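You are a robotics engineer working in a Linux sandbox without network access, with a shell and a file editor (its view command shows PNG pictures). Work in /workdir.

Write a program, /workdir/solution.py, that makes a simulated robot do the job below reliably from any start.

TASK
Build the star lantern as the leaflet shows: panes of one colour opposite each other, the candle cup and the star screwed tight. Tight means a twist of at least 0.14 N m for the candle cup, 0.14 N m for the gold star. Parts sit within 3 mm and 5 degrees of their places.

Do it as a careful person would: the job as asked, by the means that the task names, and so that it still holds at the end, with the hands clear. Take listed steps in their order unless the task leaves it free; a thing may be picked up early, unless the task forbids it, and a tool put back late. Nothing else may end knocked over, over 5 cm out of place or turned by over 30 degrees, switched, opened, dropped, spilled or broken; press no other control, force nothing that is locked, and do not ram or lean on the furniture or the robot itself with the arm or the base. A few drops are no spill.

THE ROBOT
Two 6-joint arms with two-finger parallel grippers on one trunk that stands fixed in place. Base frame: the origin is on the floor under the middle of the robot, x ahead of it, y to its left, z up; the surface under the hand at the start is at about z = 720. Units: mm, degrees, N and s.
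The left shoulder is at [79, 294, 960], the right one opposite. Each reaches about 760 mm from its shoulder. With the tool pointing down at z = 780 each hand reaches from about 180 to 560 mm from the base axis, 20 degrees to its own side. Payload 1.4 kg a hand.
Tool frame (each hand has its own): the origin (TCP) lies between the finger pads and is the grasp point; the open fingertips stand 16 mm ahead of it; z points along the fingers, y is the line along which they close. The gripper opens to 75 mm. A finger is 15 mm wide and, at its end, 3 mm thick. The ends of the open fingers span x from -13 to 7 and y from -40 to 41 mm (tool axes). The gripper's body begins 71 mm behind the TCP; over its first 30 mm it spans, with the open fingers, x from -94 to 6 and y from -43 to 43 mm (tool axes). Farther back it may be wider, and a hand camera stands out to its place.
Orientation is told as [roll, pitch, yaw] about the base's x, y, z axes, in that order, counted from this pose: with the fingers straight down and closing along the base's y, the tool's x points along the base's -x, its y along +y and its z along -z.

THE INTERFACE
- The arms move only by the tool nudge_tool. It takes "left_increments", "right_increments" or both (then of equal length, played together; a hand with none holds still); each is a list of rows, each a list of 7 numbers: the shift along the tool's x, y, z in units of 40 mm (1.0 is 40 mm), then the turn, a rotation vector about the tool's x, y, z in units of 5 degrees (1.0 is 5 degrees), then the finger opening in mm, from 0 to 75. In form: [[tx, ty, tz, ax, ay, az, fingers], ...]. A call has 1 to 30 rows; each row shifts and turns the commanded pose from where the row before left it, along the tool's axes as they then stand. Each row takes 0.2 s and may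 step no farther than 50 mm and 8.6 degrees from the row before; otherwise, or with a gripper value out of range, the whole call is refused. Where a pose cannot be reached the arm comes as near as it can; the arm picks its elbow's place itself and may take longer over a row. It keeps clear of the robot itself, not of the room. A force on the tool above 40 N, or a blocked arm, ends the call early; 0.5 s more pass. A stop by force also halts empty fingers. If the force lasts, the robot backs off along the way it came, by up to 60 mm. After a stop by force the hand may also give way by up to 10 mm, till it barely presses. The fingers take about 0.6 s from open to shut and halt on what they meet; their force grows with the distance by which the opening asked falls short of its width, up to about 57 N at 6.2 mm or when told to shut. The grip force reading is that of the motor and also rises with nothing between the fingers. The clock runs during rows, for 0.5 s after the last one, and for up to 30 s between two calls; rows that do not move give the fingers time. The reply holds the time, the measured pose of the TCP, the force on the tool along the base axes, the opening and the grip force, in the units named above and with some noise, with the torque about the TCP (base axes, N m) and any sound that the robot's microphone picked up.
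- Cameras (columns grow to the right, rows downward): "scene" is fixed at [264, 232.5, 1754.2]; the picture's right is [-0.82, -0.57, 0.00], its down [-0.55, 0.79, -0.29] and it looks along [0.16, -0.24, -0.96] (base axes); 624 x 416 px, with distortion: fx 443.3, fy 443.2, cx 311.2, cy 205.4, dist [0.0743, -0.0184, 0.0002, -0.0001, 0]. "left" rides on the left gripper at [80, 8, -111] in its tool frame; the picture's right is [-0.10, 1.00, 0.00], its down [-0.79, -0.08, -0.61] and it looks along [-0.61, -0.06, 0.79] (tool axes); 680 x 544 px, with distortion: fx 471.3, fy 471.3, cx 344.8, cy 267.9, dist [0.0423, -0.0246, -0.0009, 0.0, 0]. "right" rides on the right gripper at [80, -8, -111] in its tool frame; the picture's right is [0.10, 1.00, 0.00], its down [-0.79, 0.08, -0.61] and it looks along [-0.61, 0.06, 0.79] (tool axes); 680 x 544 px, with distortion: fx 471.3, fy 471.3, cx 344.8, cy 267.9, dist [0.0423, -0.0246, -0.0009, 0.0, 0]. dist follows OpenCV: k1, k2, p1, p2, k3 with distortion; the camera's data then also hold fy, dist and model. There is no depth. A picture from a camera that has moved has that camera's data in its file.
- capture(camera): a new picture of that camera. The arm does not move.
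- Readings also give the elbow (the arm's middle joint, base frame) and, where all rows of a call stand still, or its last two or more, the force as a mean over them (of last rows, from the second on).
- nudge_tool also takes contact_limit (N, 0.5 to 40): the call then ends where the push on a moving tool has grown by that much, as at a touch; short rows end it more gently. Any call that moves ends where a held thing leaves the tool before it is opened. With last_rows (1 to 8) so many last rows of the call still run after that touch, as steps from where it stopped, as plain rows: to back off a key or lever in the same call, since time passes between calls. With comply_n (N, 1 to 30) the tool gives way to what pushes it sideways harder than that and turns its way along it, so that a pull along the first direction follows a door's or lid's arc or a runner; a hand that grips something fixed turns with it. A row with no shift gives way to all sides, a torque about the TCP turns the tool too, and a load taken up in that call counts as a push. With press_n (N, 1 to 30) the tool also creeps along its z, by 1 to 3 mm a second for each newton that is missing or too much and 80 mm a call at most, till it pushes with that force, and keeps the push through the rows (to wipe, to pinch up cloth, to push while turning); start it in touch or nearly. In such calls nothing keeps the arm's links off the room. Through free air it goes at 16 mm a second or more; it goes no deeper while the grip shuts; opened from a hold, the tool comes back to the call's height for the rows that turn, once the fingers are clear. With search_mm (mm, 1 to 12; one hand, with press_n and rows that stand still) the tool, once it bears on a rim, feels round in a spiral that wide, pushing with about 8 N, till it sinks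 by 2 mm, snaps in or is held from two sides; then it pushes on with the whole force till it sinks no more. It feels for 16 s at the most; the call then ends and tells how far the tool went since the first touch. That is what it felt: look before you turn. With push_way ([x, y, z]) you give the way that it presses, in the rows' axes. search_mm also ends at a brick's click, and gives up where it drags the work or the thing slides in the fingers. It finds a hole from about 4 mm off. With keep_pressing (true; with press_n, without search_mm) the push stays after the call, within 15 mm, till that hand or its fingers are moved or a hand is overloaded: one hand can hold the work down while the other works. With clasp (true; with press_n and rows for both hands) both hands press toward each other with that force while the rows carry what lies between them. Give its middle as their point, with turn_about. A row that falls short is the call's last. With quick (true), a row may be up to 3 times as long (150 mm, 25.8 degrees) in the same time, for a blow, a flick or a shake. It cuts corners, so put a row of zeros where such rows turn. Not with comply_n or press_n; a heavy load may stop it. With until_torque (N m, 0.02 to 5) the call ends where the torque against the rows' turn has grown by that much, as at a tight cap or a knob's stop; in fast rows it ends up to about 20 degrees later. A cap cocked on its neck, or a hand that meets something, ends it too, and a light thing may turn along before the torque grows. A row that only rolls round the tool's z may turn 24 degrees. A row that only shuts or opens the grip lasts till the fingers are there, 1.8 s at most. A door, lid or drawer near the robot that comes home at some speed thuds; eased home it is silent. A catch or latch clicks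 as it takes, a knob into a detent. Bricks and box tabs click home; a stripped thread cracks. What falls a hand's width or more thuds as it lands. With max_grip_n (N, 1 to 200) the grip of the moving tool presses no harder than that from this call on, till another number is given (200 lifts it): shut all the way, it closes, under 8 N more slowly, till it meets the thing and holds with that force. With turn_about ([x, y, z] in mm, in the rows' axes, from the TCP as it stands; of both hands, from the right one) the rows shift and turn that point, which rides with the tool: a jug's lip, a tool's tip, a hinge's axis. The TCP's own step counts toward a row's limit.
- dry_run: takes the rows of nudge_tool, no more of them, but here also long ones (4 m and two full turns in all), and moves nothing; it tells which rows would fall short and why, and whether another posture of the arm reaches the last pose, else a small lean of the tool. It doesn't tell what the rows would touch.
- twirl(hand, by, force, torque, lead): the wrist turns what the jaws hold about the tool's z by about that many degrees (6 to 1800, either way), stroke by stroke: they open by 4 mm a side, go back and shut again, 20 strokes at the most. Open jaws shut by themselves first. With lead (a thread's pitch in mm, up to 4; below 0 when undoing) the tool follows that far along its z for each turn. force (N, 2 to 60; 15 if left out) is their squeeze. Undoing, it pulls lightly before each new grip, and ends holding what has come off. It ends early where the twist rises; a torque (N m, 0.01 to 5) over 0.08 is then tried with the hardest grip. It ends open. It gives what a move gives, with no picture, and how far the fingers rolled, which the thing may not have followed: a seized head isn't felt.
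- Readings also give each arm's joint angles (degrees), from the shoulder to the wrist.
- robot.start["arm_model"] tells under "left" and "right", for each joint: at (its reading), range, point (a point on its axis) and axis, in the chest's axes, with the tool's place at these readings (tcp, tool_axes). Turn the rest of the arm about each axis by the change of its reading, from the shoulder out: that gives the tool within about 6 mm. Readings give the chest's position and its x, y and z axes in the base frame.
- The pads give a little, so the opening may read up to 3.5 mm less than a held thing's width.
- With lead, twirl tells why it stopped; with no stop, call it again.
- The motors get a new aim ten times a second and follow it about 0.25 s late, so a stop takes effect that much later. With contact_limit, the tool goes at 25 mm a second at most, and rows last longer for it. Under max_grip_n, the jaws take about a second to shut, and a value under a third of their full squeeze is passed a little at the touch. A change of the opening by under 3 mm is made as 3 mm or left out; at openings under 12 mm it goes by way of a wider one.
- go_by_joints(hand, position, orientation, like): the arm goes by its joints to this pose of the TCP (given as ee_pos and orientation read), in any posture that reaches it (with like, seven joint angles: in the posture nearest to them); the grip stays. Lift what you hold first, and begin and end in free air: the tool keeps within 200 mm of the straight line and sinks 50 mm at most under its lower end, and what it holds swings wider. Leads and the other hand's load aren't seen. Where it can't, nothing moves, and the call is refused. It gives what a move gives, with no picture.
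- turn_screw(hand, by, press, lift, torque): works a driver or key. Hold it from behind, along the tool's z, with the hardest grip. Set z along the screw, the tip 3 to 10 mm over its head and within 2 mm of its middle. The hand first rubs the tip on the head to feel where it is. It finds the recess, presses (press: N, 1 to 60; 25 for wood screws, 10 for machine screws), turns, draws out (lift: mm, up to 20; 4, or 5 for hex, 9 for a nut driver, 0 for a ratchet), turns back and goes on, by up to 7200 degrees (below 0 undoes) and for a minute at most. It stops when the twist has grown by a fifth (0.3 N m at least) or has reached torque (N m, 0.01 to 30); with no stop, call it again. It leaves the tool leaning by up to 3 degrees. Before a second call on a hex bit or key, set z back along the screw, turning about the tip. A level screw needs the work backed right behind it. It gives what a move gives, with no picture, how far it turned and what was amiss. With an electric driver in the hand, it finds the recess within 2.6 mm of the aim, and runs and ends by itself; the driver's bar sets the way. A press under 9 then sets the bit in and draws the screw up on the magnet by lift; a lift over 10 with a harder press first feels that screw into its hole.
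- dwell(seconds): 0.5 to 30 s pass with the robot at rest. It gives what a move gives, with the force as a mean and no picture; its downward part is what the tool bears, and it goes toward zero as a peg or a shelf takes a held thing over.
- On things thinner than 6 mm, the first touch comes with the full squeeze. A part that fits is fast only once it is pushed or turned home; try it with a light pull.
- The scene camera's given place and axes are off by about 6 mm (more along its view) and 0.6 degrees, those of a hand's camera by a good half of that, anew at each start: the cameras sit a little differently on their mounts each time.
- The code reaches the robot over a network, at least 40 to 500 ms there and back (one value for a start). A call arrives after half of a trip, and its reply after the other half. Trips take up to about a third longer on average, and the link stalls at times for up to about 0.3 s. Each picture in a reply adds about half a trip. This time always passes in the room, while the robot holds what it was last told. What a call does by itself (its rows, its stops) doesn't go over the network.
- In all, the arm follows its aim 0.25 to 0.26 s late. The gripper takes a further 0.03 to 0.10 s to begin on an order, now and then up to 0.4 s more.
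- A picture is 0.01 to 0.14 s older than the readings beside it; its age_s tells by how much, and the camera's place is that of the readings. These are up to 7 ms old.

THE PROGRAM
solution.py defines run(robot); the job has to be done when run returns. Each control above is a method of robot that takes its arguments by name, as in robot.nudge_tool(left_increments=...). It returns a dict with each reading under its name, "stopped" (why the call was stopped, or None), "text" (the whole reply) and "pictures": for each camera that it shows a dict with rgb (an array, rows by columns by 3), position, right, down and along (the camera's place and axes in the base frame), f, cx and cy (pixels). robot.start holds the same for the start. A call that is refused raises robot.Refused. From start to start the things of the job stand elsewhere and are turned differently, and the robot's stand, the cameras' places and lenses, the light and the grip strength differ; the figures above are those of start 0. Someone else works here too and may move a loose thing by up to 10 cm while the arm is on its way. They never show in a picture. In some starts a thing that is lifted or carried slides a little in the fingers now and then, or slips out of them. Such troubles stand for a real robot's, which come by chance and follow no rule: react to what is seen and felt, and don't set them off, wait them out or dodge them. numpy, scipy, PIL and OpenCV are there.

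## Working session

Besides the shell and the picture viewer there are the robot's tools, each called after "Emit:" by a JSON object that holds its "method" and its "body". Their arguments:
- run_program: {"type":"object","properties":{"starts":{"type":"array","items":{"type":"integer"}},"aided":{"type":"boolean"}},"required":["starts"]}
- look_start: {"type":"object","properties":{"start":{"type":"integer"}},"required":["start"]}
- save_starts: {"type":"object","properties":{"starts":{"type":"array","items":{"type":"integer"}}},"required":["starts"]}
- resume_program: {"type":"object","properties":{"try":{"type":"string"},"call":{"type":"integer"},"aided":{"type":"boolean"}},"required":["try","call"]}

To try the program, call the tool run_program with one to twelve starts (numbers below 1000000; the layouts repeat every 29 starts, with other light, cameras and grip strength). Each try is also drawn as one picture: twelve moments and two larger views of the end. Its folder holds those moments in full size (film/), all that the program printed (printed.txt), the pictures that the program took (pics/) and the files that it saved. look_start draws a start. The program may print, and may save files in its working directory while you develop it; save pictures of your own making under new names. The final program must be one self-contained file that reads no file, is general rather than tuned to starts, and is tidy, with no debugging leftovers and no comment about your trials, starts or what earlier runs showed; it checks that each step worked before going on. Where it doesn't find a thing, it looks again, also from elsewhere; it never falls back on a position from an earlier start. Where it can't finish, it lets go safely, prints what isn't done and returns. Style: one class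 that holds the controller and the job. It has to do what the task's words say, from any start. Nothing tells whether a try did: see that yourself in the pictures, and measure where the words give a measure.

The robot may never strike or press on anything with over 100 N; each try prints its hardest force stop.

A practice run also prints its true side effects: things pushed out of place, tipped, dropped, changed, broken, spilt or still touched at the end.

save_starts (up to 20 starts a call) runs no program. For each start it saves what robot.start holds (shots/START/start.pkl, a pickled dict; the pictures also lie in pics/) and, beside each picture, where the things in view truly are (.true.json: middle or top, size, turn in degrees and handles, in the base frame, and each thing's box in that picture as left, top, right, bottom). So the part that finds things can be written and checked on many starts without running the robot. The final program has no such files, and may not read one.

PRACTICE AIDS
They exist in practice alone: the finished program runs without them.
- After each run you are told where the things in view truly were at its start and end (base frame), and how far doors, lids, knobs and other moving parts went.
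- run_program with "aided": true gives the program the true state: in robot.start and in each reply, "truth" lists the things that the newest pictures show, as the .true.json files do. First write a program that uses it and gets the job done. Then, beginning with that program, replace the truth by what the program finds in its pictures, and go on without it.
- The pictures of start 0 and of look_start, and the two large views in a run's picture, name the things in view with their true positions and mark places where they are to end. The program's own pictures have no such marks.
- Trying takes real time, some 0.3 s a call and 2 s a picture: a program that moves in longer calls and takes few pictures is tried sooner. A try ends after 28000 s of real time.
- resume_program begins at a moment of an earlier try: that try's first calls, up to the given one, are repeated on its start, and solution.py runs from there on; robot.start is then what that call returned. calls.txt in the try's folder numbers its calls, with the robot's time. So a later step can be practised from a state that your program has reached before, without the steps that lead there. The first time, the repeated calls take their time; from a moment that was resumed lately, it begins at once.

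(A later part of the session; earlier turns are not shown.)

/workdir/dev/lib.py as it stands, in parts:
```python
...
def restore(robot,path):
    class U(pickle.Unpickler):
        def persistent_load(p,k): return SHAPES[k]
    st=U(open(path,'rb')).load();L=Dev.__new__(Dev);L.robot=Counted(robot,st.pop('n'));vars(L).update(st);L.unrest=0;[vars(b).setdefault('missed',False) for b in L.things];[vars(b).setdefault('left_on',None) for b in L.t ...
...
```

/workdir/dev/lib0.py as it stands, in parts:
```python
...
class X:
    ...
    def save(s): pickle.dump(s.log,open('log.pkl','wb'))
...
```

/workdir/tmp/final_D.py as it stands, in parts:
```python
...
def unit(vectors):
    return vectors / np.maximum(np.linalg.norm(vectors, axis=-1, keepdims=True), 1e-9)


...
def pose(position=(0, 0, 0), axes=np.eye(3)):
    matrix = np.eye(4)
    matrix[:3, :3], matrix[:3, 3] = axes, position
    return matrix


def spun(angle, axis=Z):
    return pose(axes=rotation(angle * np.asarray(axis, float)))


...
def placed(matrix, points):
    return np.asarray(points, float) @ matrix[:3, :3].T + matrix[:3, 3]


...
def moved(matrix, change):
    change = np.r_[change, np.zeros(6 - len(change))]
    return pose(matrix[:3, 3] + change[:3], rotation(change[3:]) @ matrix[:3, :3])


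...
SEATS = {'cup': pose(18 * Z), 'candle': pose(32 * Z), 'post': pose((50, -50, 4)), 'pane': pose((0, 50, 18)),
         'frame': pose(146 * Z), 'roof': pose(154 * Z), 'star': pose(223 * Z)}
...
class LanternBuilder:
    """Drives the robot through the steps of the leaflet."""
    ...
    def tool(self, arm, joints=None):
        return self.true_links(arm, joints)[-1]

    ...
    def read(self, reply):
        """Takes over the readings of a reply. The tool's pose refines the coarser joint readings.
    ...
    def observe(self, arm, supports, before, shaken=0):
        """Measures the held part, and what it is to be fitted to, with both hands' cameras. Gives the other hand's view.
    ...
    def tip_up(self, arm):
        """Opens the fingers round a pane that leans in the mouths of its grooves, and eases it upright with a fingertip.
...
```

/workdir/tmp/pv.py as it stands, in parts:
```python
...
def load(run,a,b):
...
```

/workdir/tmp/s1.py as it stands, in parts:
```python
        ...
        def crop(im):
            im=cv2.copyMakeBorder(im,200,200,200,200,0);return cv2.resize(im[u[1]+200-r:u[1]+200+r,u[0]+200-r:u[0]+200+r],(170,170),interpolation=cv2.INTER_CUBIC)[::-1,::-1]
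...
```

```bash
cd /workdir && for s in 221 223; do echo == $s; ls runs/054_start$s/pics | grep png | tail -42 | tr '\n' ' '; echo; done; ls dev t; sed -n 1,60p t/tip.py; cat dev/build.sh; tail -5 runs/054_start221/calls.txt | cut -c1-200
```

```text
== 221
638_left.png 639_right.png 643_left.png 644_right.png 647_left.png 648_right.png 657_left.png 658_right.png 670_right.png 678_right.png 682_left.png 692_left.png 696_left.png 705_left.png 716_left.png 718_left.png 728_left.png 738_left.png 740_left.png 744_left.png 753_left.png 754_left.png 755_right.png 760_right.png 763_left.png 766_right.png 769_left.png 775_left.png 776_right.png 780_left.png 783_right.png 786_left.png 789_right.png 792_right.png 801_right.png 806_right.png 811_right.png 816_right.png 822_right.png 827_right.png 832_right.png 837_right.png 
== 223
845_left.png 849_left.png 853_left.png 857_left.png 859_left.png 862_left.png 870_left.png 874_left.png 878_left.png 880_left.png 882_left.png 889_left.png 896_right.png 900_left.png 906_left.png 910_left.png 912_left.png 915_left.png 919_left.png 921_left.png 925_left.png 934_left.png 935_left.png 936_right.png 941_right.png 944_left.png 947_right.png 950_left.png 957_left.png 958_right.png 962_left.png 965_right.png 968_left.png 971_right.png 974_right.png 977_left.png 984_scene.png 985_scene.png 988_right.png 991_right.png 994_left.png 997_right.png 
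dev:
build.sh
chk1.py
chk2.py
chk3.py
chk4.py
cl.py
crop.py
devrun.py
dv.py
ed.py
ev.py
ex1.py
ex2.py
ex3.py
ex4.py
ex5.py
fg.py
fr.py
fr2.py
fs.py
ghost.py
kin.py
lg.sh
lib.py
lib0.py
meas.py
meas2.py
mont.py
mp.py
ms1.py
ms2.py
ms3.py
ms4.py
o1.py
off.py
pl.py
pl2.py
pl3.py
pl4.py
pl5.py
pl6.py
pp.py
rp1.py
sc1.py
sc2.py
sc3.py
sc4.py
seg.sh
st.py
sv.py
sw.py
tri.py
vis0.py
yw.py
zf.py

t:
common.py
full.py
j1.py
j2.py
nop.py
panes.py
r1.py
r2.py
r3.py
r4.py
r5.py
s1.py
s2.py
s3.py
s4.py
s5.py
s6.py
s7.py
tip.py
tip0.py
v.py
def truth_line(L):
    th=L.robot.last_truth;th=th.get('things',th) if isinstance(th,dict) else th
    out=[]
    for t in th:
        c=np.array(t['centre'])-L.B
        if abs(c[1])<90 and -40<c[0]<160 and (('post' in t['name'] and c[0]>20) or 'pane' in t['name']): out.append((t['name'][-4:],round(c[1]),f"{c.round().astype(int).tolist()} t{t.get('tilt')} y{t.get('yaw'):.0f}".replace(', ',',')))
    return '|'.join(o[2] for o in sorted(out))
def run(robot):
    L=restore(robot,f'/workdir/runs/038_start141/ck/0774.pkl');L.limit=1e9;L.keep=lambda *a,**k:0;L.check=lambda *a,**k:0
    arm=L.arms[1];seat=spun(-90)@SEATS['pane']
    posts=[post for post in L.posts if np.linalg.norm((post.seat-seat)[:2,3])<60]
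    L.observe(arm,posts,None);pane=arm.held;n=len(os.listdir('/workdir/runs'))
    pane.pose=moved(pane.pose,np.random.default_rng(n).normal(size=3)*0.3)
    foot=pane.pose[:3,3].copy();out=-unit(pane.pose[:3,2]*(1,1,0));side=-np.sign(L.tool(arm)[:3,1]@out);al=pane.pose[:3,0]
    old=L.play
    def play(arm,aims,*a,**k):
        r=old(arm,aims,*a,**k);t=placed(L.tool(arm),(3,side*arm.width/2,14))-foot
        print('w%.0f n%d ang%.0f s%.0f al%.0f'%(arm.width,len(aims),np.degrees(np.arctan2(-t@out-1.5,t[2])),np.hypot(t@out+1.5,t[2]),t@al),truth_line(L));return r
    L.play=play
    LanternBuilder.tip_up(L,arm);print(arm.joints.round())
#!/bin/bash
# usage: build.sh script.py  (dev build)   |  build.sh final
cd /workdir/src
F="a_head.py a_const.py a_parts.py b0_init.py b_kin.py b_arm.py b_plan.py c_vision.py c_look.py $(ls d_*.py e_*.py f_*.py 2>/dev/null)"
if [ "$1" = final ]; then cat $F z_run.py > ../solution.py; else cat $F ../dev/devrun.py ../$1 > ../solution.py; fi
cat $F ../dev/devrun.py > ../dev/lib.py
python -m py_compile ../solution.py && wc -l ../solution.py
774 1563.5 s go_by_joints
775 1569.7 s nudge_tool
776 1569.7 s capture
777 1572.2 s go_by_joints
778 1578.5 s nudge_tool
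```

```bash
cd /workdir && cat src/f_steps.py; sed -n 1,170p src/e_choose.py
```

```text
    # ---------------------------------------------------------------- the job

    def make_sure(self, parts):
        """Gives the part that is in a hand, or else those of some parts that are still spare, each of them found."""
        spare = [arm.held for arm in self.arms if arm.held] or [part for part in parts if part.seat is None]
        for part in spare:
            if part.pose is None or not (part.firm or self.inspect(part)):
                self.locate(part)
            part.left_on = None
        return [part for part in spare if self.on_lantern(part)] or spare

    def fetch(self, plan):
        """Gets the part of a plan into the hand, and sets it down again if the plan is a detour."""
        arm, part = plan.arm, plan.part
        part.pose = part.pose @ plan.taken
        if arm.held:
            arm.grasp = arm.grasp @ plan.taken
        else:
            self.take(arm, part, plan.grip)
        if plan.place is not None:
            self.set_down(arm, plan.place)

    def install(self, parts, seat, supports=()):
        """Puts one of some parts on a seat, by way of the board if it has to be gripped anew. Gives that part.

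        A part that was left there, but was not seen to sit, first gets another look.
        """
        for part in parts:
            if part.left_on is not None and np.allclose(part.left_on[:3, 3], seat[:3, 3]):
                if self.attempt(partial(self.check_seat, self.arms[0], part, part.left_on, supports)):
                    return part
        for _ in range(4):
            plan = self.plan(self.make_sure(parts), self.base.pose @ seat)
            self.fetch(plan)
            if plan.place is None:
                self.fit_in(plan.arm, seat, plan, supports)
                return plan.part
        raise Setback(f'no grip on the {parts[0].kind} suits its seat')

    def screw_on(self, part, supports):
        if part.missed:
            self.check_again(self.arms[0], part, supports)
        if part.seat is None:
            self.install([part], SEATS[part.kind], supports)
        self.screw(part, supports)

    def lay_ready(self, part):
        plan = self.plan_ahead(self.make_sure([part])[0])
        if plan:
            self.fetch(plan)
        self.put_back()

    def post_at(self, turn):
        """The post in a corner of the base. It is put there if there is none, and looked at anew if a picture has missed it."""
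        seat = spun(turn) @ SEATS['post']
        for post in self.posts:
            if post.seat is not None and np.linalg.norm((post.seat - seat)[:2, 3]) < 10:
                if post.missed and not any(arm.held for arm in self.arms):
                    self.check_again(self.arms[int(seat[1, 3] < 0)], post, [])
                return post
        return self.install(self.posts, seat)

    def put_pane(self, colour, turn):
        posts = [self.post_at(turn + 90), self.post_at(turn + 180)]
        self.install([pane for pane in self.panes if pane.colour == colour], spun(turn) @ SEATS['pane'], posts)

    def last_look(self):
        """Makes sure that roof and star have stayed in their places."""
        for arm in self.arms:
            self.roof.spread = self.star.spread = spread(2, 2)
            self.watch(arm, self.roof.pose[:3, 3] + 50 * Z, [self.roof, self.star], (270, 330))
        views = [self.look(arm, [self.roof, self.star]) for arm in self.arms]
        if not all(self.sits(part, part.seat, [self.frame], views) for part in (self.roof, self.star)):
            raise Setback('roof and star are not seen in their places')

    def steps(self):
        """The steps of the leaflet, each with its name."""
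        posts = (('far right', 0), ('far left', 90), ('near right', -90), ('near left', 180))
        panes = (('far', 'red', -90), ('near', 'red', 90), ('left', 'green', 0), ('right', 'green', 180))
        return [
            ('finding the parts', self.survey),
            ('the candle cup', lambda: self.install([self.cup], SEATS['cup'])),
            ('screwing the cup tight', lambda: self.screw_on(self.cup, [])),
            ('the candle', lambda: self.install([self.candle], SEATS['candle'])),
            ('laying the gold star ready', lambda: self.lay_ready(self.star)),
            *[(f'the {name} post', partial(self.post_at, turn)) for name, turn in posts],
            *[(f'the {name} {colour} pane', partial(self.put_pane, colour, turn)) for name, colour, turn in panes],
            ('the top frame', lambda: self.install([self.frame], SEATS['frame'], self.posts)),
            ('the roof', lambda: self.install([self.roof], SEATS['roof'], [self.frame])),
            ('the gold star', lambda: self.install([self.star], SEATS['star'], [self.roof])),
            ('screwing the star tight', lambda: self.screw_on(self.star, [self.roof])),
            ('the last look', self.last_look),
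        ]

    def attempt(self, action):
        """Runs an action. Tells whether it went without a setback."""
        try:
            action()
            return True
        except (Setback, self.robot.Refused) as setback:
            self.report(f'Setback: {setback}')
            return False
        finally:
            for arm in self.arms:
                arm.soon = []

    @staticmethod
    def report(words):
        print(words)

    def park(self, arm):
        if np.abs(arm.joints - arm.home).max() > 3:
            self.travel(arm, arm.home)

    def go_home(self):
        """Takes the empty hands out of the way, the one that is farther from the lantern first. A full one goes if it has to."""
        arms = sorted(self.arms, key=lambda arm: -np.linalg.norm((self.tool(arm) - self.base.pose)[:2, 3]))
        for arm in arms:
            if not arm.held and not self.attempt(partial(self.park, arm)):
                self.park(self.other(arm))
                self.park(arm)

    def put_back(self):
        """Puts a part that is in a hand down on the board or into its rack."""
        for arm in self.arms:
            if arm.held:
                take, = self.ways_to_take([arm.held])
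                self.fetch(self.detour([arm.held], [take], [(take.scores, take.turns)] * 2))

    def persist(self, step):
        """Repeats a step after each setback, with choices that vary more and more. Tells whether it got done.

        After every second setback, a part that is in a hand is put back, to be gripped anew.
        """
        for number in range(10):
            self.unrest = 0.1 * number
            done = self.attempt(step)
            if self.board:
                self.attempt(self.go_home)
            if done:
                return True
            if number % 2:
                self.attempt(self.put_back)
        return False

    def give_up(self, undone):
        """Puts back what the hands hold, takes them away and says what is left to do."""
        self.persist(self.put_back)
        for arm in self.arms:
            if arm.held and not self.attempt(partial(self.set_down, arm, arm.held.origin)) and arm.held:
                self.attempt(partial(self.let_go, arm))
        if self.board:
            self.attempt(self.go_home)
        self.report('Not done: ' + ', '.join(undone) + '.')

    def build(self):
        steps = self.steps()
        for number, (_, step) in enumerate(steps):
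            if not self.persist(step):
                return self.give_up([name for name, _ in steps[number:]])
        self.report('The lantern is built.')

    # ---------------------------------------------------------------- choosing grips

    @staticmethod
    def poise(postures):
        """How far postures are from a stretched elbow or a folded wrist. Below a half the joints get unsteady."""
        return np.sin(np.radians(np.minimum(postures[..., 2] + 76.2, 90))) * np.tanh(2.3 * np.cos(np.radians(postures[..., 4])))

    def ease(self, arm, tools, width, rises, bodies, fussy=False):
        """How well the arm can take some tool poses, come and go with open fingers, and rise with shut ones.

        For the finest work it is fussy about its poise.
        """
        stages = [tools @ pose(-back * Z) for back in (20, STAND_OFF, 0)] + [lifted(tools, rise) for rise in rises]
        postures = self.reach(arm, np.array(stages))
        leeway, poise = self.leeway(postures).min(0), np.nan_to_num(self.poise(postures[2:-1]).min(0))
        room = np.where((leeway > 1) & (poise > 0.2), 8.0, 0)
        caution = [1 if body.shape.cloud is None else 0.5 for body in bodies for _ in body.shape.solids] + [1]
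        for number, stage in enumerate(postures):
            fine = room > 1
            if fine.any():
                gaps = self.gaps(arm, stage[fine], bodies, width + SPARE * (number < 3)) + 5 * self.unrest
                room[fine] = np.minimum(room[fine], 1 + ((gaps - 1) * caution).min(1))
        unsteady = 13 * (0.7 - poise) if fussy else 4 * (0.45 - poise)
        merit = 0.5 + np.sqrt(room.clip(0) / 8) + 0.5 * np.sqrt(leeway.clip(0, 20) / 20) - unsteady.clip(0)
        return np.where(room > 1, merit, -np.inf)

    def rate_grips(self, arm, parts, places, rises, wanted=slice(None), turns=None, fussy=False):
        """For each grip, how well it suits one of some parts in one or more places, and which alike turn it needs."""
        way, bodies = HANDLING[parts[0].kind], self.obstacles(arm, parts * (len(parts) == 1), partner=False)
        turns = way.turns if turns is None else turns
        turned = places[..., None, :, :] @ turns
        scores = np.full((*turned.shape[:-2], len(way.grips)), -np.inf)
        scores[..., wanted] = self.ease(arm, turned[..., None, :, :] @ way.grips[wanted], way.width, rises, bodies, fussy)
        scores[turned[..., 2, 2] < -0.9] = -np.inf
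        return scores.max(-2), turns[scores.argmax(-2)]

    @staticmethod
    def approaches(part):
        """The ways onto a seat: where the part meets the lantern and where it is let go, in the seat's frame, and a cost.

        A pane that cannot be held all the way slides the rest. One that cannot be held upright is set in leaning.
        """
        mouth = pose(HANDLING[part.kind].entry * Z)
        ways = [(mouth, np.eye(4), 0)]
        if part.kind == 'pane':
            ways += [(mouth, pose(height * Z), height / 80) for height in (8, 16, 24, 32, 45, 65, 90)]
            ways += [(mouth @ spun(lean, X),) * 2 + (2.5 + abs(lean) / 6,) for lean in (*range(8, 37, 4), -8, -12, -16)]
        return ways

    def ways_to_fit(self, parts, seat, takes):
        """For each arm, how well each grip suits the seat, by the best approach that one of the takes allows, if any."""
        part, best = parts[0], (-np.inf,)
        way, turns = HANDLING[part.kind], np.array(all_round(12)) if part.kind == 'star' else None
        for mouth, berth, cost in self.approaches(part):
            if best[0] < 4.2 - cost:
                depth = mouth[2, 3] - berth[2, 3]
                rises = [*np.arange(0, depth + 1, 40), depth + way.gap, depth + way.hover]
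                fits = [self.rate_grips(arm, parts, seat @ berth, rises, turns=turns, fussy=part.kind == 'pane') for arm in self.arms]
                direct = max((take.scores + fits[take.side][0] + way.merits).max() for take in takes)
                score = max(direct, max(scores.max() for scores, _ in fits) - 99) - cost
                best = max(best, (score, mouth, berth, fits), key=lambda entry: entry[0])
        if best[0] == -np.inf:
            raise Setback(f'the seat of the {part.kind} is out of reach')
        return best[1:]

    def ways_to_take(self, parts):
        """For each part and arm, how well each grip suits. A part that is in a hand has only the grip nearest to its own."""
        way, takes = HANDLING[parts[0].kind], []
        for side, arm in enumerate(self.arms):
            if arm.held:
                apart = inverse(way.turns[:, None] @ way.grips) - arm.grasp
                apart = np.linalg.norm(apart[..., :3, :3], axis=(2, 3)) + np.linalg.norm(apart[..., :3, 3], axis=2) / 100
                return [Record(side=side, part=arm.held, turns=way.turns[apart.argmin(0)],
                               scores=np.where(apart.min(0) == apart.min(), 2.0, -np.inf))]
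        for side, part in itertools.product((0, 1), parts):
            scores, turns = self.rate_grips(self.arms[side], [part], part.pose, [self.lift_for(part)])
            outer = np.linalg.norm((part.pose - self.base.pose)[:2, 3]) / 250 - 1 if part.kind == 'post' else 0
            takes.append(Record(side=side, part=part, scores=scores + outer, turns=turns))
        return takes

    def pair_up(self, takes, puts):
        """The best grip that serves both for taking a part and for putting it somewhere."""
        totals = [take.scores + puts[take.side][0] + HANDLING[take.part.kind].merits for take in takes]
        totals = totals + self.unrest * self.random.normal(size=np.shape(totals))
        number, index = np.unravel_index(np.argmax(totals), np.shape(totals))
        take = takes[number]
        return Record(score=totals[number][index], arm=self.arms[take.side], part=take.part, taken=take.turns[index],
                      grip=HANDLING[take.part.kind].grips[index], turn=puts[take.side][1][index])

    def free_places(self, parts, count):
        """Random batches of poses on the board in which one of some parts may be set down well clear of other things."""
        bodies = [Record(shape=shape(solids=[solid for solid in body.shape.solids if solid[:, 2].max() > 0]), pose=body.pose)
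                  for body in self.resting_things(parts * (len(parts) == 1))]
        stances = np.array(self.ways_to_rest(parts[0], self.board.pose[:3, 3], 15, safe=True))
        cloud, found = np.concatenate([*parts[0].shape.solids, parts[0].shape.cloud[::4]]), np.zeros((0, 4, 4))
        for _ in range(3000):
            places = self.random.choice(stances, 40)
            places[:, :2, 3] += self.random.uniform((-205, -380), (100, 380), (40, 2))
            points = cloud @ places[:, :3, :3].transpose(0, 2, 1) + places[:, None, :3, 3]
            x, y, z = np.moveaxis(placed(inverse(self.board.pose), points), -1, 0)
            within = (((x > -209) & (x < 118) | (z > 8)) & (np.abs(y) < 412) & (x < 130)).all(1)
            points[..., 2] = self.board.pose[2, 3] + 4
            found = np.r_[found, places[within & (self.room(points, np.zeros(len(cloud)), bodies).min(1) > 14)]]
            while len(found) >= count:
                yield found[:count]
                found = found[count:]

    def free_sockets(self, part):
        """The poses in which a part may be stuck into an empty socket of its rack."""
        rack = RACKS.get(part.kind, Record(sockets=[]))
        return [self.board.pose @ socket @ turn for socket in rack.sockets for turn in all_round(rack.turns) if not any(
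            np.linalg.norm((body.pose - self.board.pose @ socket)[:2, 3]) < 20 for body in self.resting_things())]

    def detour(self, parts, takes, fits):
        """Plans to put a part somewhere where it can be gripped anew, in a way that suits its seat."""
        way, best = HANDLING[parts[0].kind], (-np.inf, None)
        wanted = [np.isfinite([fits[side][0]] + [take.scores for take in takes if take.side == side]).any(0) for side in (0, 1)]

        def rated(places):
            return [self.rate_grips(arm, parts, places, [way.lift], mask) for arm, mask in zip(self.arms, wanted)]

        def better(places, cost):
            puts = rated(places)
            there = np.max([puts[take.side][0] + take.scores + way.merits for take in takes], (0, 2))
            onward = np.max([put[0] + fit[0] + way.merits for put, fit in zip(puts, fits)], (0, 2))
            scores = np.minimum(there, np.where(onward > -np.inf, onward, there - 9)) - cost
            return max(best, (scores.max(), places[scores.argmax()]), key=lambda entry: entry[0])

        if not any(np.isfinite(take.scores).any() for take in takes):
            for part in parts:
                part.firm = False
            raise Setback(f'no grip reaches the {parts[0].kind}')
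        sockets, batch = self.free_sockets(parts[0]), 6000 // (len(way.turns) * np.sum(wanted)) + 1
        best = better(np.array(sockets), 1) if sockets else best
        for count, places in enumerate(itertools.islice(self.free_places(parts, batch), 80 * bool(way.stances))):
            best = better(places, 0)
            if best[0] > 3.1 - count / 40:
                break
        if best[0] == -np.inf:
            raise Setback(f'there is no place to grip the {parts[0].kind} anew')
        plan = self.pair_up(takes, rated(best[1]))
        plan.score, plan.place = best[0], best[1] @ plan.turn
        return plan

    def plan(self, parts, seat):
        """Chooses a part, an arm and a grip: for the seat or, failing that, for a place where it can be gripped anew."""
        takes = self.ways_to_take(parts)
        mouth, berth, fits = self.ways_to_fit(parts, seat, takes)
        plan = self.pair_up(takes, fits)
        plan.mouth, plan.berth, plan.place = mouth @ plan.turn, berth @ plan.turn, None
        return plan if plan.score > -np.inf else self.detour(parts, takes, fits)

    def plan_ahead(self, part):
        """Plans to move a part now if it will be hard to get at beside the finished lantern. Gives None otherwise."""
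        takes, present = self.ways_to_take([part]), self.things
        future = [Record(shape=SHAPES[kind], pose=self.base.pose @ spun(90 * turn) @ SEATS[kind])
                  for kind, count in (('post', 4), ('pane', 4), ('frame', 1), ('roof', 1)) for turn in range(count)]
        try:
            self.things = [self.board, self.base, *future]
            later = self.ways_to_take([part])
            fits = self.ways_to_fit([part], self.base.pose @ SEATS[part.kind], later)[2]
            if self.pair_up(later, fits).score > 2.4:
                return None
            self.things = present + future
            return self.detour([part], takes, fits)
        except Setback:
            return None
        finally:
            self.things = present
```

```bash
cd /workdir; cat > /tmp/m.py <<'E'
import sys,glob,os
from PIL import Image,ImageDraw
d,a,b,out=sys.argv[1],int(sys.argv[2]),int(sys.argv[3]),sys.argv[4]
fs=[f for f in sorted(glob.glob(d+'/pics/*.png')) if a<=int(os.path.basename(f).split('_')[0])<=b][:20]
W=5;im=Image.new('RGB',(W*400,320*((len(fs)+W-1)//W)))
for i,f in enumerate(fs):
    p=Image.open(f).convert('RGB').resize((400,320));ImageDraw.Draw(p).text((4,4),os.path.basename(f),fill=(255,255,0));im.paste(p,(i%W*400,i//W*320))
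im.save(out)
E
python3 /tmp/m.py runs/054_start221 682 769 tmp/m221.png; ls runs/054_start223/pics | grep png | awk -F_ '$1>600 && $1<800' | tr '\n' ' '; sed -n 670,705p runs/054_start221/calls.txt | tr '\n' ';'
```

```text
608_right.png 609_left.png 621_left.png 622_right.png 630_left.png 638_left.png 641_left.png 645_right.png 646_left.png 650_right.png 651_left.png 652_right.png 653_left.png 658_right.png 659_left.png 667_left.png 675_left.png 682_left.png 687_left.png 690_right.png 691_left.png 694_right.png 695_left.png 696_right.png 697_left.png 706_left.png 707_right.png 710_left.png 722_right.png 731_right.png 735_left.png 744_left.png 748_left.png 753_left.png 755_left.png 759_left.png 762_left.png 766_left.png 775_left.png 776_left.png 777_right.png 781_right.png 784_left.png 787_right.png 790_left.png 796_left.png 797_right.png 670 1315.8 s capture;671 1317.4 s go_by_joints;672 1318.6 s nudge_tool;673 1319.7 s nudge_tool;674 1320.9 s nudge_tool;675 1322.1 s nudge_tool;676 1323.3 s nudge_tool;677 1324.5 s nudge_tool;678 1325.6 s nudge_tool;679 1326.8 s nudge_tool;680 1326.9 s capture;681 1330.0 s nudge_tool;682 1330.1 s capture;683 1332.7 s go_by_joints;684 1337.1 s nudge_tool;685 1341.3 s nudge_tool;686 1341.3 s capture;687 1343.8 s nudge_tool;688 1345.6 s nudge_tool;689 1347.6 s nudge_tool;690 1349.2 s nudge_tool;691 1351.0 s nudge_tool;692 1353.2 s nudge_tool;693 1354.4 s nudge_tool;694 1356.3 s nudge_tool;695 1356.4 s capture;696 1357.1 s capture;697 1357.6 s capture;698 1359.5 s go_by_joints;699 1362.9 s nudge_tool;700 1363.9 s nudge_tool;701 1364.0 s capture;702 1366.2 s go_by_joints;703 1371.8 s nudge_tool;704 1371.8 s capture;705 1373.5 s go_by_joints;
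```

View /workdir/tmp/m221.png

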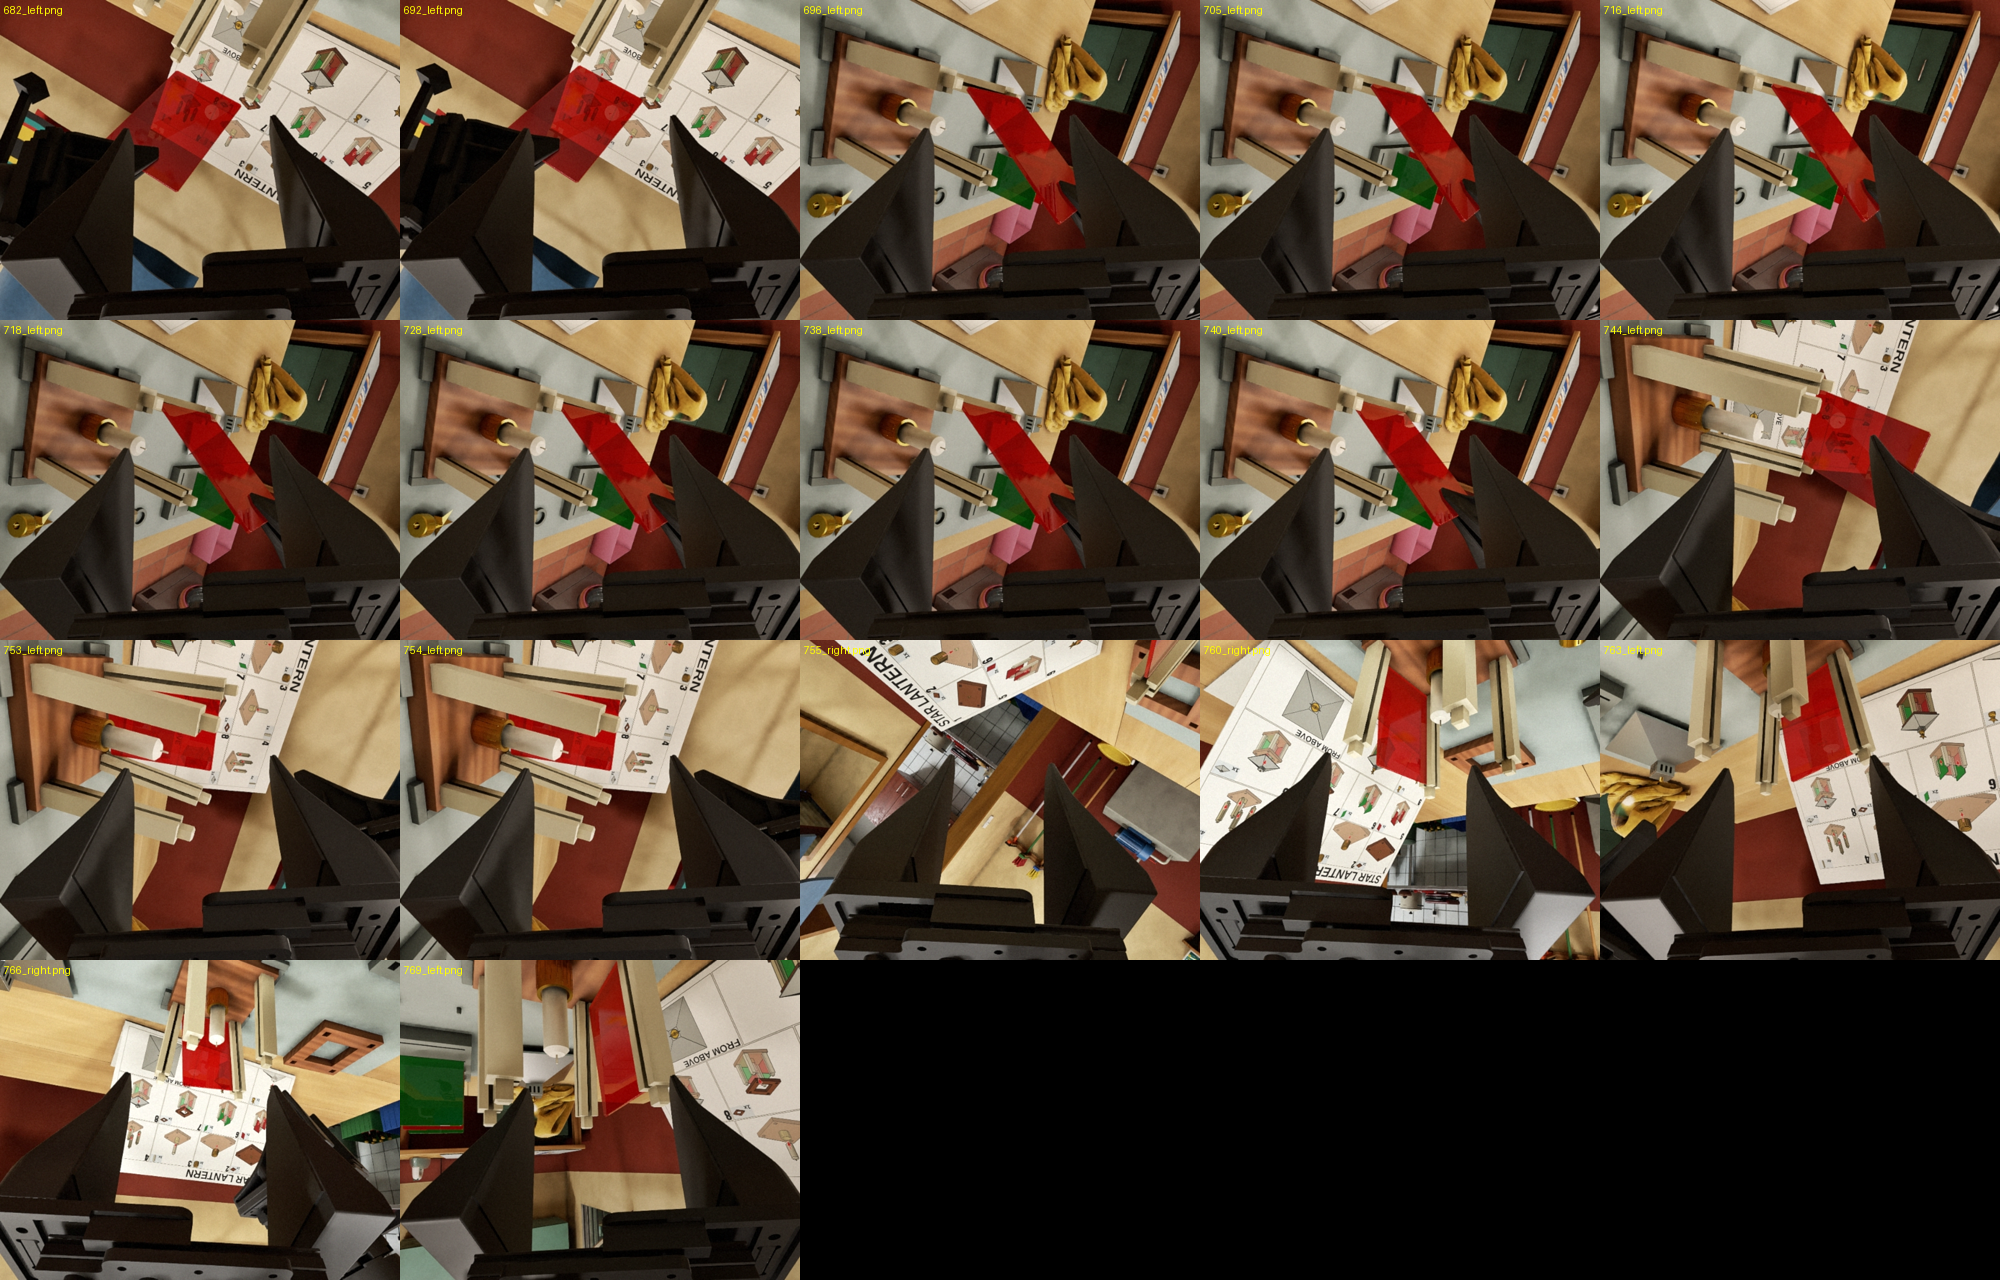

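```bash
cd /workdir && cat > /tmp/m2.py <<'E'
import sys,glob,os,json,re
import numpy as np
from PIL import Image,ImageDraw
import cv2
# find the tip-up: 7+ nudges in a row followed by 3 captures
B={213:(660,-90),214:(610,-90),215:(610,-40),216:(610,-40),218:(610,-40),219:(610,-40),220:(610,-90),221:(610,-90),222:(610,-40),223:(610,-90)}
tiles=[]
for s in B:
    d=f'runs/054_start{s}';L=[l.split() for l in open(d+'/calls.txt') if l[0].isdigit()]
    names=''.join(l[3][0] for l in L)
    pics=sorted(glob.glob(d+'/pics/*.png'),key=lambda f:int(os.path.basename(f).split('_')[0]))[3:]
    m=[x for x in re.finditer('cn{7,9}ccc',names)]
    print(s,len(pics),names.count('c'),[(x.start()+1,len(x.group())) for x in m])
    if not m: continue
    k=names[:m[0].start()].count('c')
    for j in (k-1,k,k+1):
        f=pics[j];J=json.load(open(f[:-3]+'json'))
        P=np.array([B[s][0]+50,B[s][1],885.])-J['position'];u=J['cx']+J['f']*(P@J['right'])/(P@J['along']);v=J['cy']+J['f']*(P@J['down'])/(P@J['along'])
        p=Image.open(f).convert('RGB').crop((int(u-120),int(v-120),int(u+120),int(v+120))).resize((330,330),Image.LANCZOS);ImageDraw.Draw(p).text((4,4),f'{s} '+os.path.basename(f),fill=(255,255,0));tiles.append(p)
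W=6;im=Image.new('RGB',(W*330,330*((len(tiles)+W-1)//W)))
for i,p in enumerate(tiles): im.paste(p,(i%W*330,i//W*330))
im.save('tmp/m2.png')
E
python3 /tmp/m2.py; sed -n '/^SHAPES/,/^}/p' src/a_parts.py | head -70; grep -n "def post_shape" -A25 src/a_parts.py | head -50
```

```text
213 282 282 [(720, 12), (810, 12)]
214 236 236 [(667, 12), (731, 12)]
215 299 299 [(807, 12)]
216 234 234 [(602, 12)]
218 283 283 [(700, 12)]
219 235 235 [(618, 12)]
220 266 266 [(682, 12)]
221 157 157 [(686, 12)]
222 281 281 [(790, 12), (869, 12)]
223 338 338 [(708, 12), (864, 12)]
SHAPES = {
    'board': board_shape(),
    'base': shape(plate_edges(5.5) + loop(circle(3, 27, 8)), [pillar(64.9, 0, 17.7), drum(3, 17, 27)], [(3, 18, 27)],
                  colour='wood', middle=9),
    'cup': shape(loop(circle(16, 0.2)) + loop(circle(16, 29.8)) + loop(circle(13, 29.8)), [drum(16, 0, 29.8)],
                 [(16, 0, 30)], colour='brass', middle=15),
    'candle': shape(loop(circle(11, 0)) + loop(circle(11, 68.5)), [drum(11, 0, 68.5), drum(7, 68, 72), drum(1, 72, 80)],
                    [(11, 0, 68.5)], colour='wax', middle=36),
    'post': post_shape(),
    'pane': pane_shape(),
    'seated pane': pane_shape(True),
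    'frame': shape(plate_edges(5.8) + cage(square(35.2, 0.3), square(35.2, 17.7)),
                   [placed(spun(90 * n), block(35.2, 64.9, -64.9, 64.9, 0.3, 17.7)) for n in range(4)],
                   colour='wood', middle=9),
    'roof': shape(cage(square(72.4, 12), square(14.9, 47)) + cage(square(14.9, 47), square(14.9, 69))[4:]
                  + loop(circle(3, 77.5, 8)),
                  [np.r_[square(72.4, 10), square(72.4, 12), square(14.9, 47)], pillar(14.9, 47, 69),
                   pillar(34, 0, 10), drum(3, 69, 77.5)], [(3, 69, 77.5)], colour='tin', middle=30),
    'star': star_shape(),
}
23:def post_shape():
24-    """A post with tenons at both ends and grooves in its -x and +y faces."""
25-    edges = cage(square(9.9, 14), square(9.9, 142)) + cage(square(5, 1), square(5, 155))
26-    for side in (-2.05, 2.05):
27-        edges += [((-9.9, side, 14), (-9.9, side, 142)), ((side, 9.9, 14), (side, 9.9, 142))]
28-    return shape(edges, [pillar(9.9, 14, 142), pillar(5, 0.5, 155.5)], colour='post', middle=78)
29-
30-
31-def star_shape():
32-    angles, radii = np.arange(10) * np.pi / 5, np.tile([22, 9.5], 5)
33-    rim, hubs = np.c_[radii * np.sin(angles), 0 * angles, 33 + radii * np.cos(angles)], [(0, 5, 33), (0, -5, 33)]
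34-    edges = loop(rim) + loop(circle(12.9, 1.2)) + loop(circle(12.9, 14.8))
35-    edges += [(corner, hub) for corner in rim[::2] for hub in hubs]
36-    points = [np.r_[rim[[n - 1, n, n + 1]], hubs] for n in range(0, 10, 2)]
37-    return shape(edges, [drum(13, 0.5, 15.5)] + points, [(12.9, 1.2, 14.8)], colour='brass', middle=22)
38-
39-
40-def pane_shape(seated=False):
41-    """A pane. Once it is seated, only its top shows well."""
42-    corners = block(-44, 44, -1.45, 1.45, 0, 127)
43-    return shape(loop(corners[4:]) if seated else cage(corners[:4], corners[4:]), [corners], colour='glass', middle=63.5)
44-
45-
46-SHAPES = {
47-    'board': board_shape(),
48-    'base': shape(plate_edges(5.5) + loop(circle(3, 27, 8)), [pillar(64.9, 0, 17.7), drum(3, 17, 27)], [(3, 18, 27)],
```

View /workdir/tmp/m2.png

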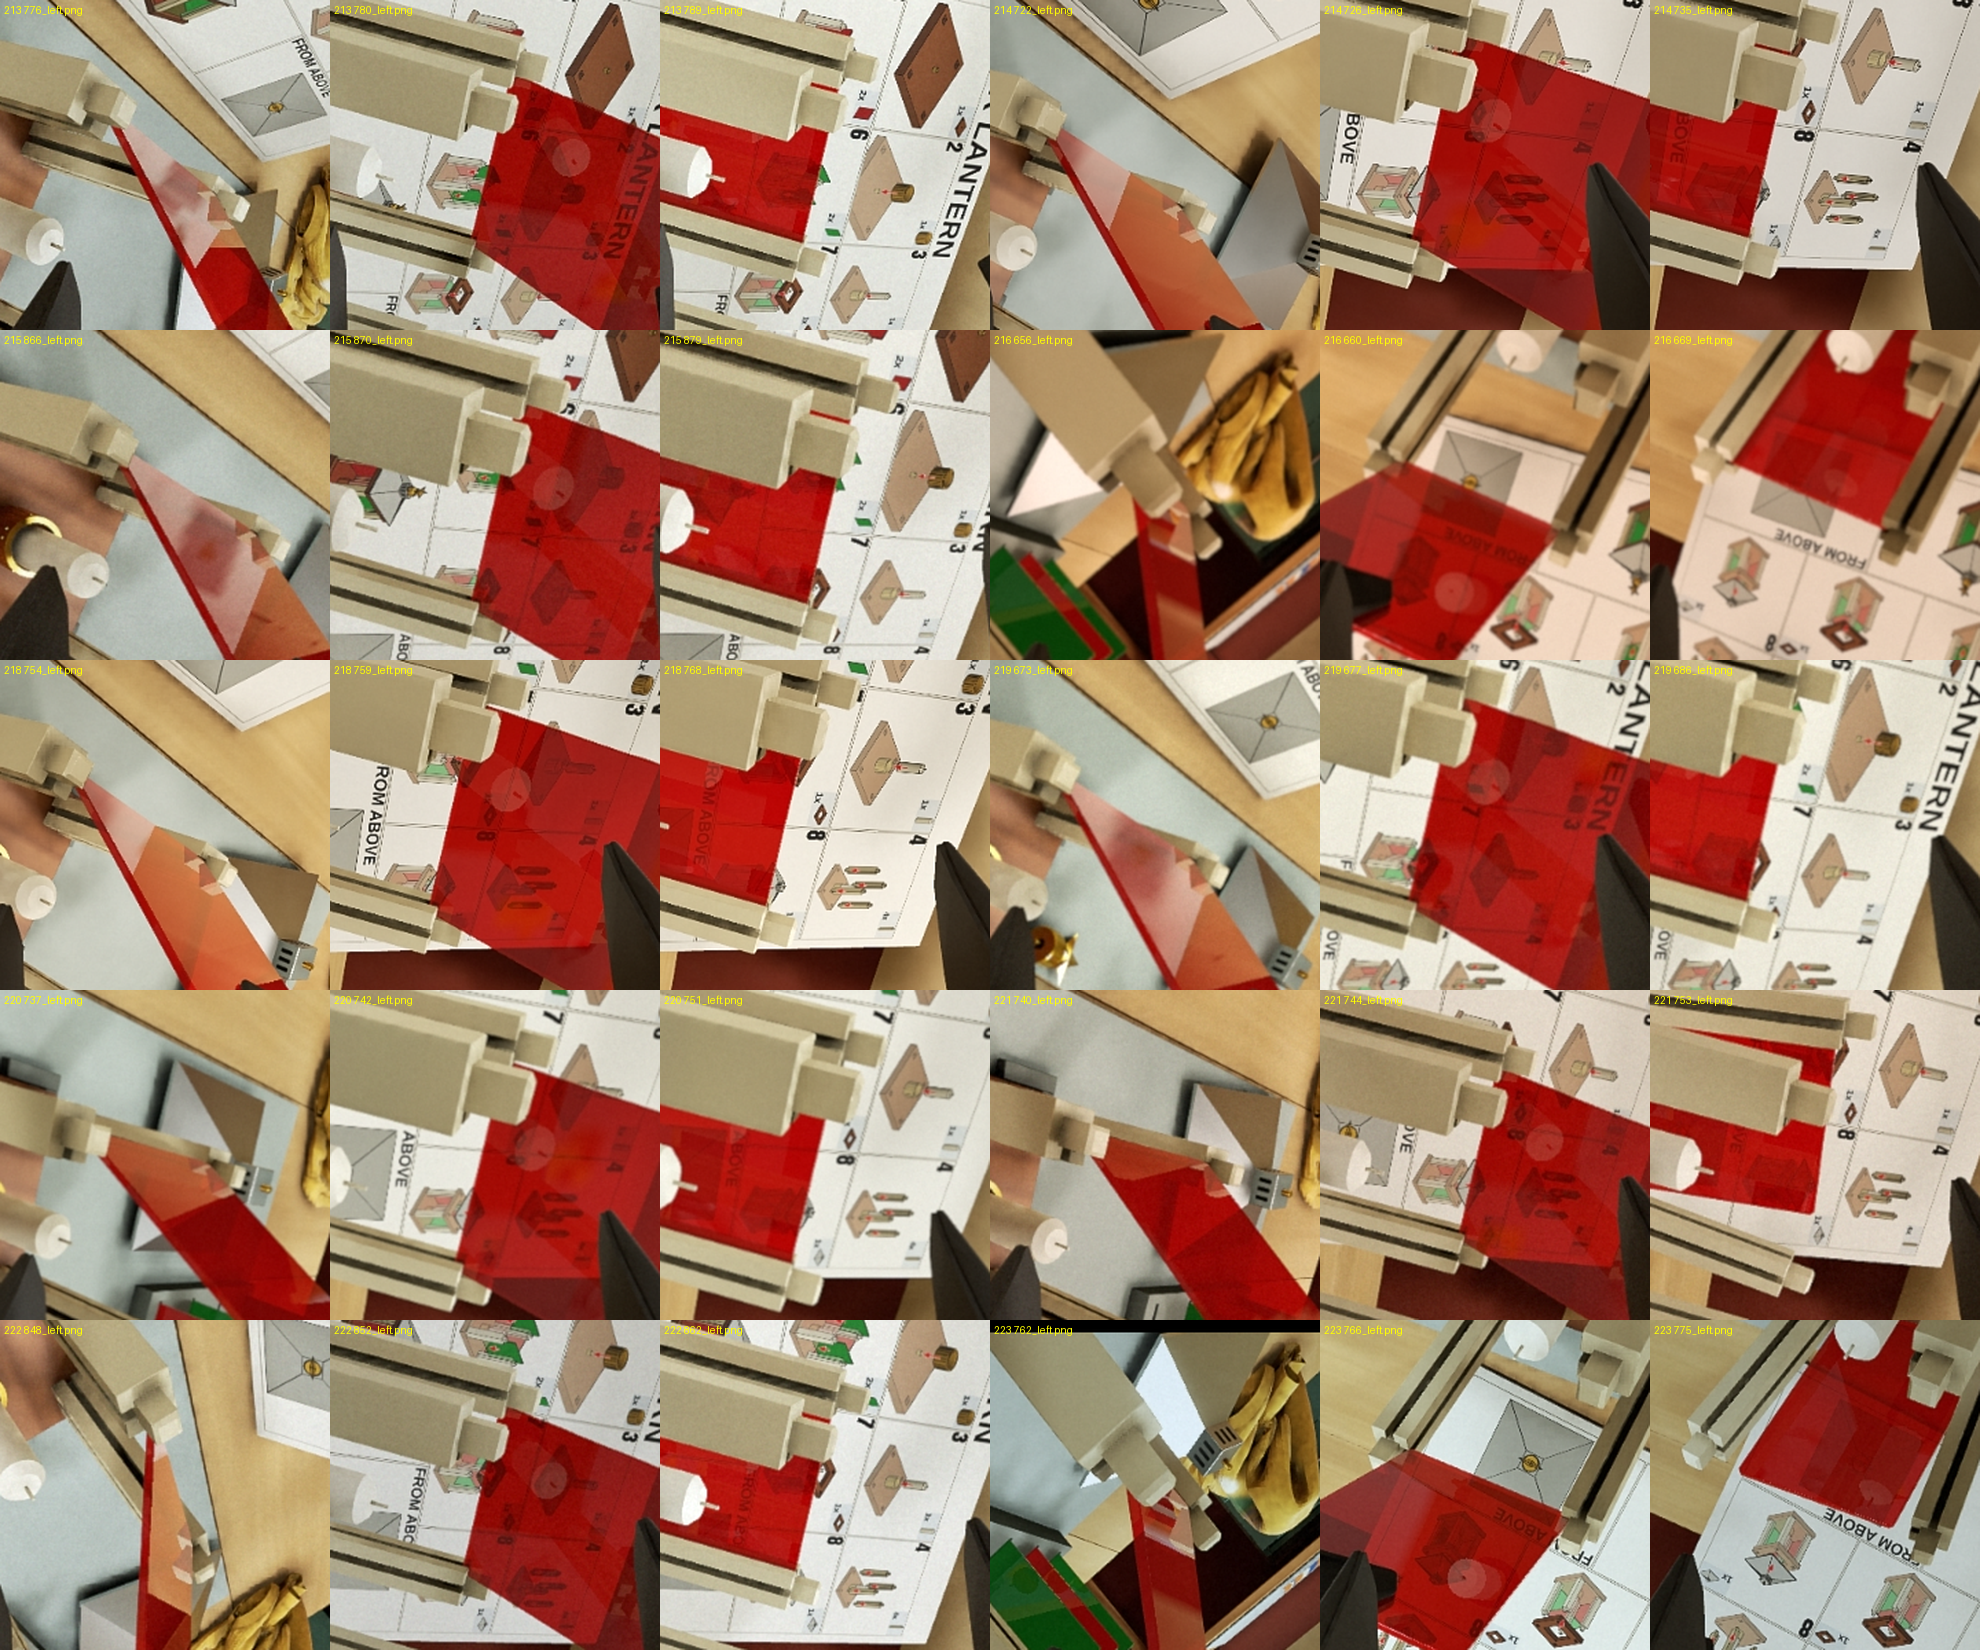

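```bash
cd /workdir && N=$(ls runs | wc -l) && cat > t/tip2.py <<E
def truth_line(L):
    th=L.robot.last_truth;th=th.get('things',th) if isinstance(th,dict) else th
    out=[]
    for t in th:
        c=np.array(t['centre'])-L.B
        if abs(c[1])<90 and -40<c[0]<160 and (('post' in t['name'] and c[0]>20) or 'pane' in t['name']): out.append((t['name'][-4:],round(c[1]),f"{c.round().astype(int).tolist()} t{t.get('tilt')}".replace(', ',',')))
    return '|'.join(o[2] for o in sorted(out))
def run(robot):
    L=restore(robot,f'/workdir/runs/038_start141/ck/0774.pkl');L.limit=1e9;L.keep=lambda *a,**k:0;L.check=lambda *a,**k:0
    arm=L.arms[1];seat=spun(-90)@SEATS['pane']
    posts=[post for post in L.posts if np.linalg.norm((post.seat-seat)[:2,3])<60]
    L.observe(arm,posts,None);pane=arm.held
    n=int(open('/workdir/tmp/n').read());open('/workdir/tmp/n','w').write(str(n+1))
    V=eval(open('/workdir/tmp/variants').read());speed,dal,din=V[n%len(V)];print('VAR',speed,dal,din)
    foot=pane.pose[:3,3].copy();out=-unit(pane.pose[:3,2]*(1,1,0));side=-np.sign(L.tool(arm)[:3,1]@out);al=pane.pose[:3,0]
    old=L.slide;cnt=[0]
    def slide(arm,goal,sp=1):
        cnt[0]+=1;k=cnt[0]
        if k<=5: goal=moved(goal,(dal*al+din*out)*k/5)
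        r=old(arm,goal,speed if k==5 else sp);t=placed(L.tool(arm),(3,side*arm.width/2,14))-foot
        if k in(2,4,5,6): print('ang%.0f s%.0f al%.0f'%(np.degrees(np.arctan2(-t@out-1.5,t[2])),np.hypot(t@out+1.5,t[2]),t@al),truth_line(L))
        return r
    L.slide=slide
    LanternBuilder.tip_up(L,arm)
E
echo -n 0 > tmp/n; echo "[(0.5,15,0),(0.5,-15,0),(0.5,0,6),(0.5,0,-6),(2.5,15,0),(2.5,-15,0),(2.5,0,6),(2.5,0,-6)]" > tmp/variants; dev/build.sh t/tip2.py; grep -n "def slide" -A16 src/*.py | cut -d- -f3-
```

```text
2442 ../solution.py
src/b_plan.py:144:    def slide(self, arm, goal, speed=0.4, push=None):
        """Moves the tool straight to a pose, as far as it can reach."""
        path = self.straight(arm, self.tool(arm), goal, 12)
        path = [arm.joints, *path[1:][np.isfinite(path[1:]).all(1)]]
        done = len(path) > 1 and self.follow(arm, path, speed, False, push)
        self.check_hold(arm)
        return done
```

Emit:
{"method": "resume_program", "body": {"try": "038_start141", "call": 774, "aided": true}}

```text
start 141: the program ran to its end; ended at 1728 s after 9 calls; force stops 0; side effects: none; picture: runs/055_start141/film.png
truly, at the start (base frame, mm): short candle middle [461.0, -100.0, 765.0], turned -13.0 degrees; grooved post middle [530.0, 210.0, 807.0], turned -90.0 degrees; grooved post middle [530.0, 270.0, 807.0], turned -90.0 degrees; grooved post middle [530.0, 330.0, 807.0], turned -90.0 degrees; grooved post middle [530.0, 390.0, 807.0], turned -90.0 degrees; red pane middle [540.0, -217.0, 793.0], turned 0.0 degrees; green pane middle [540.0, -269.0, 793.0], turned 0.0 degrees; red pane middle [540.0, -321.0, 793.0], turned 0.0 degrees; green pane middle [540.0, -373.0, 793.0], turned 0.0 degrees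; top frame middle [728.0, 319.0, 738.0], turned -101.0 degrees; tin roof middle [692.0, -290.0, 768.0], turned 82.0 degrees; candle cup middle [538.0, 40.0, 744.0], turned 12.0 degrees; gold star middle [476.0, -53.0, 737.0], turned 14.0 degrees
truly, at the end (base frame, mm): short candle middle [660.0, 11.0, 797.0], turned -12.0 degrees; grooved post middle [610.0, -40.0, 811.0], turned -179.0 degrees; grooved post middle [609.0, 60.0, 811.0], turned 90.0 degrees; grooved post middle [709.0, 60.0, 811.0], turned 90.0 degrees; grooved post middle [709.0, -40.0, 811.0], turned -90.0 degrees; red pane middle [710.0, 11.0, 811.0], turned 90.0 degrees; green pane middle [540.0, -270.0, 793.0], turned 0.0 degrees; red pane middle [540.0, -322.0, 793.0], turned 0.0 degrees; green pane middle [540.0, -374.0, 793.0], turned 0.0 degrees; top frame middle [728.0, 319.0, 738.0], turned -101.0 degrees; tin roof middle [692.0, -290.0, 768.0], turned 82.0 degrees; candle cup middle [659.0, 10.0, 762.0], turned -35.0 degrees; lantern board middle [615.0, 10.0, 734.0], turned -90.0 degrees; lantern base middle [659.0, 10.0, 742.0], turned -90.0 degrees; lantern leaflet middle [919.0, -64.0, 853.0], turned -88.0 degrees
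VAR 0.5 15 0
ang25 s112 al-1 [24,1,200] t25|[49,-50,82] t0|[49,50,82] t180
ang13 s113 al4 [38,1,200] t11|[49,-50,82] t0|[49,50,82] t180
ang-1 s87 al5 [50,1,82] t0|[49,-50,82] t0|[49,50,82] t180
ang-1 s93 al5 [50,1,82] t0|[49,-50,82] t0|[49,50,82] t180
```

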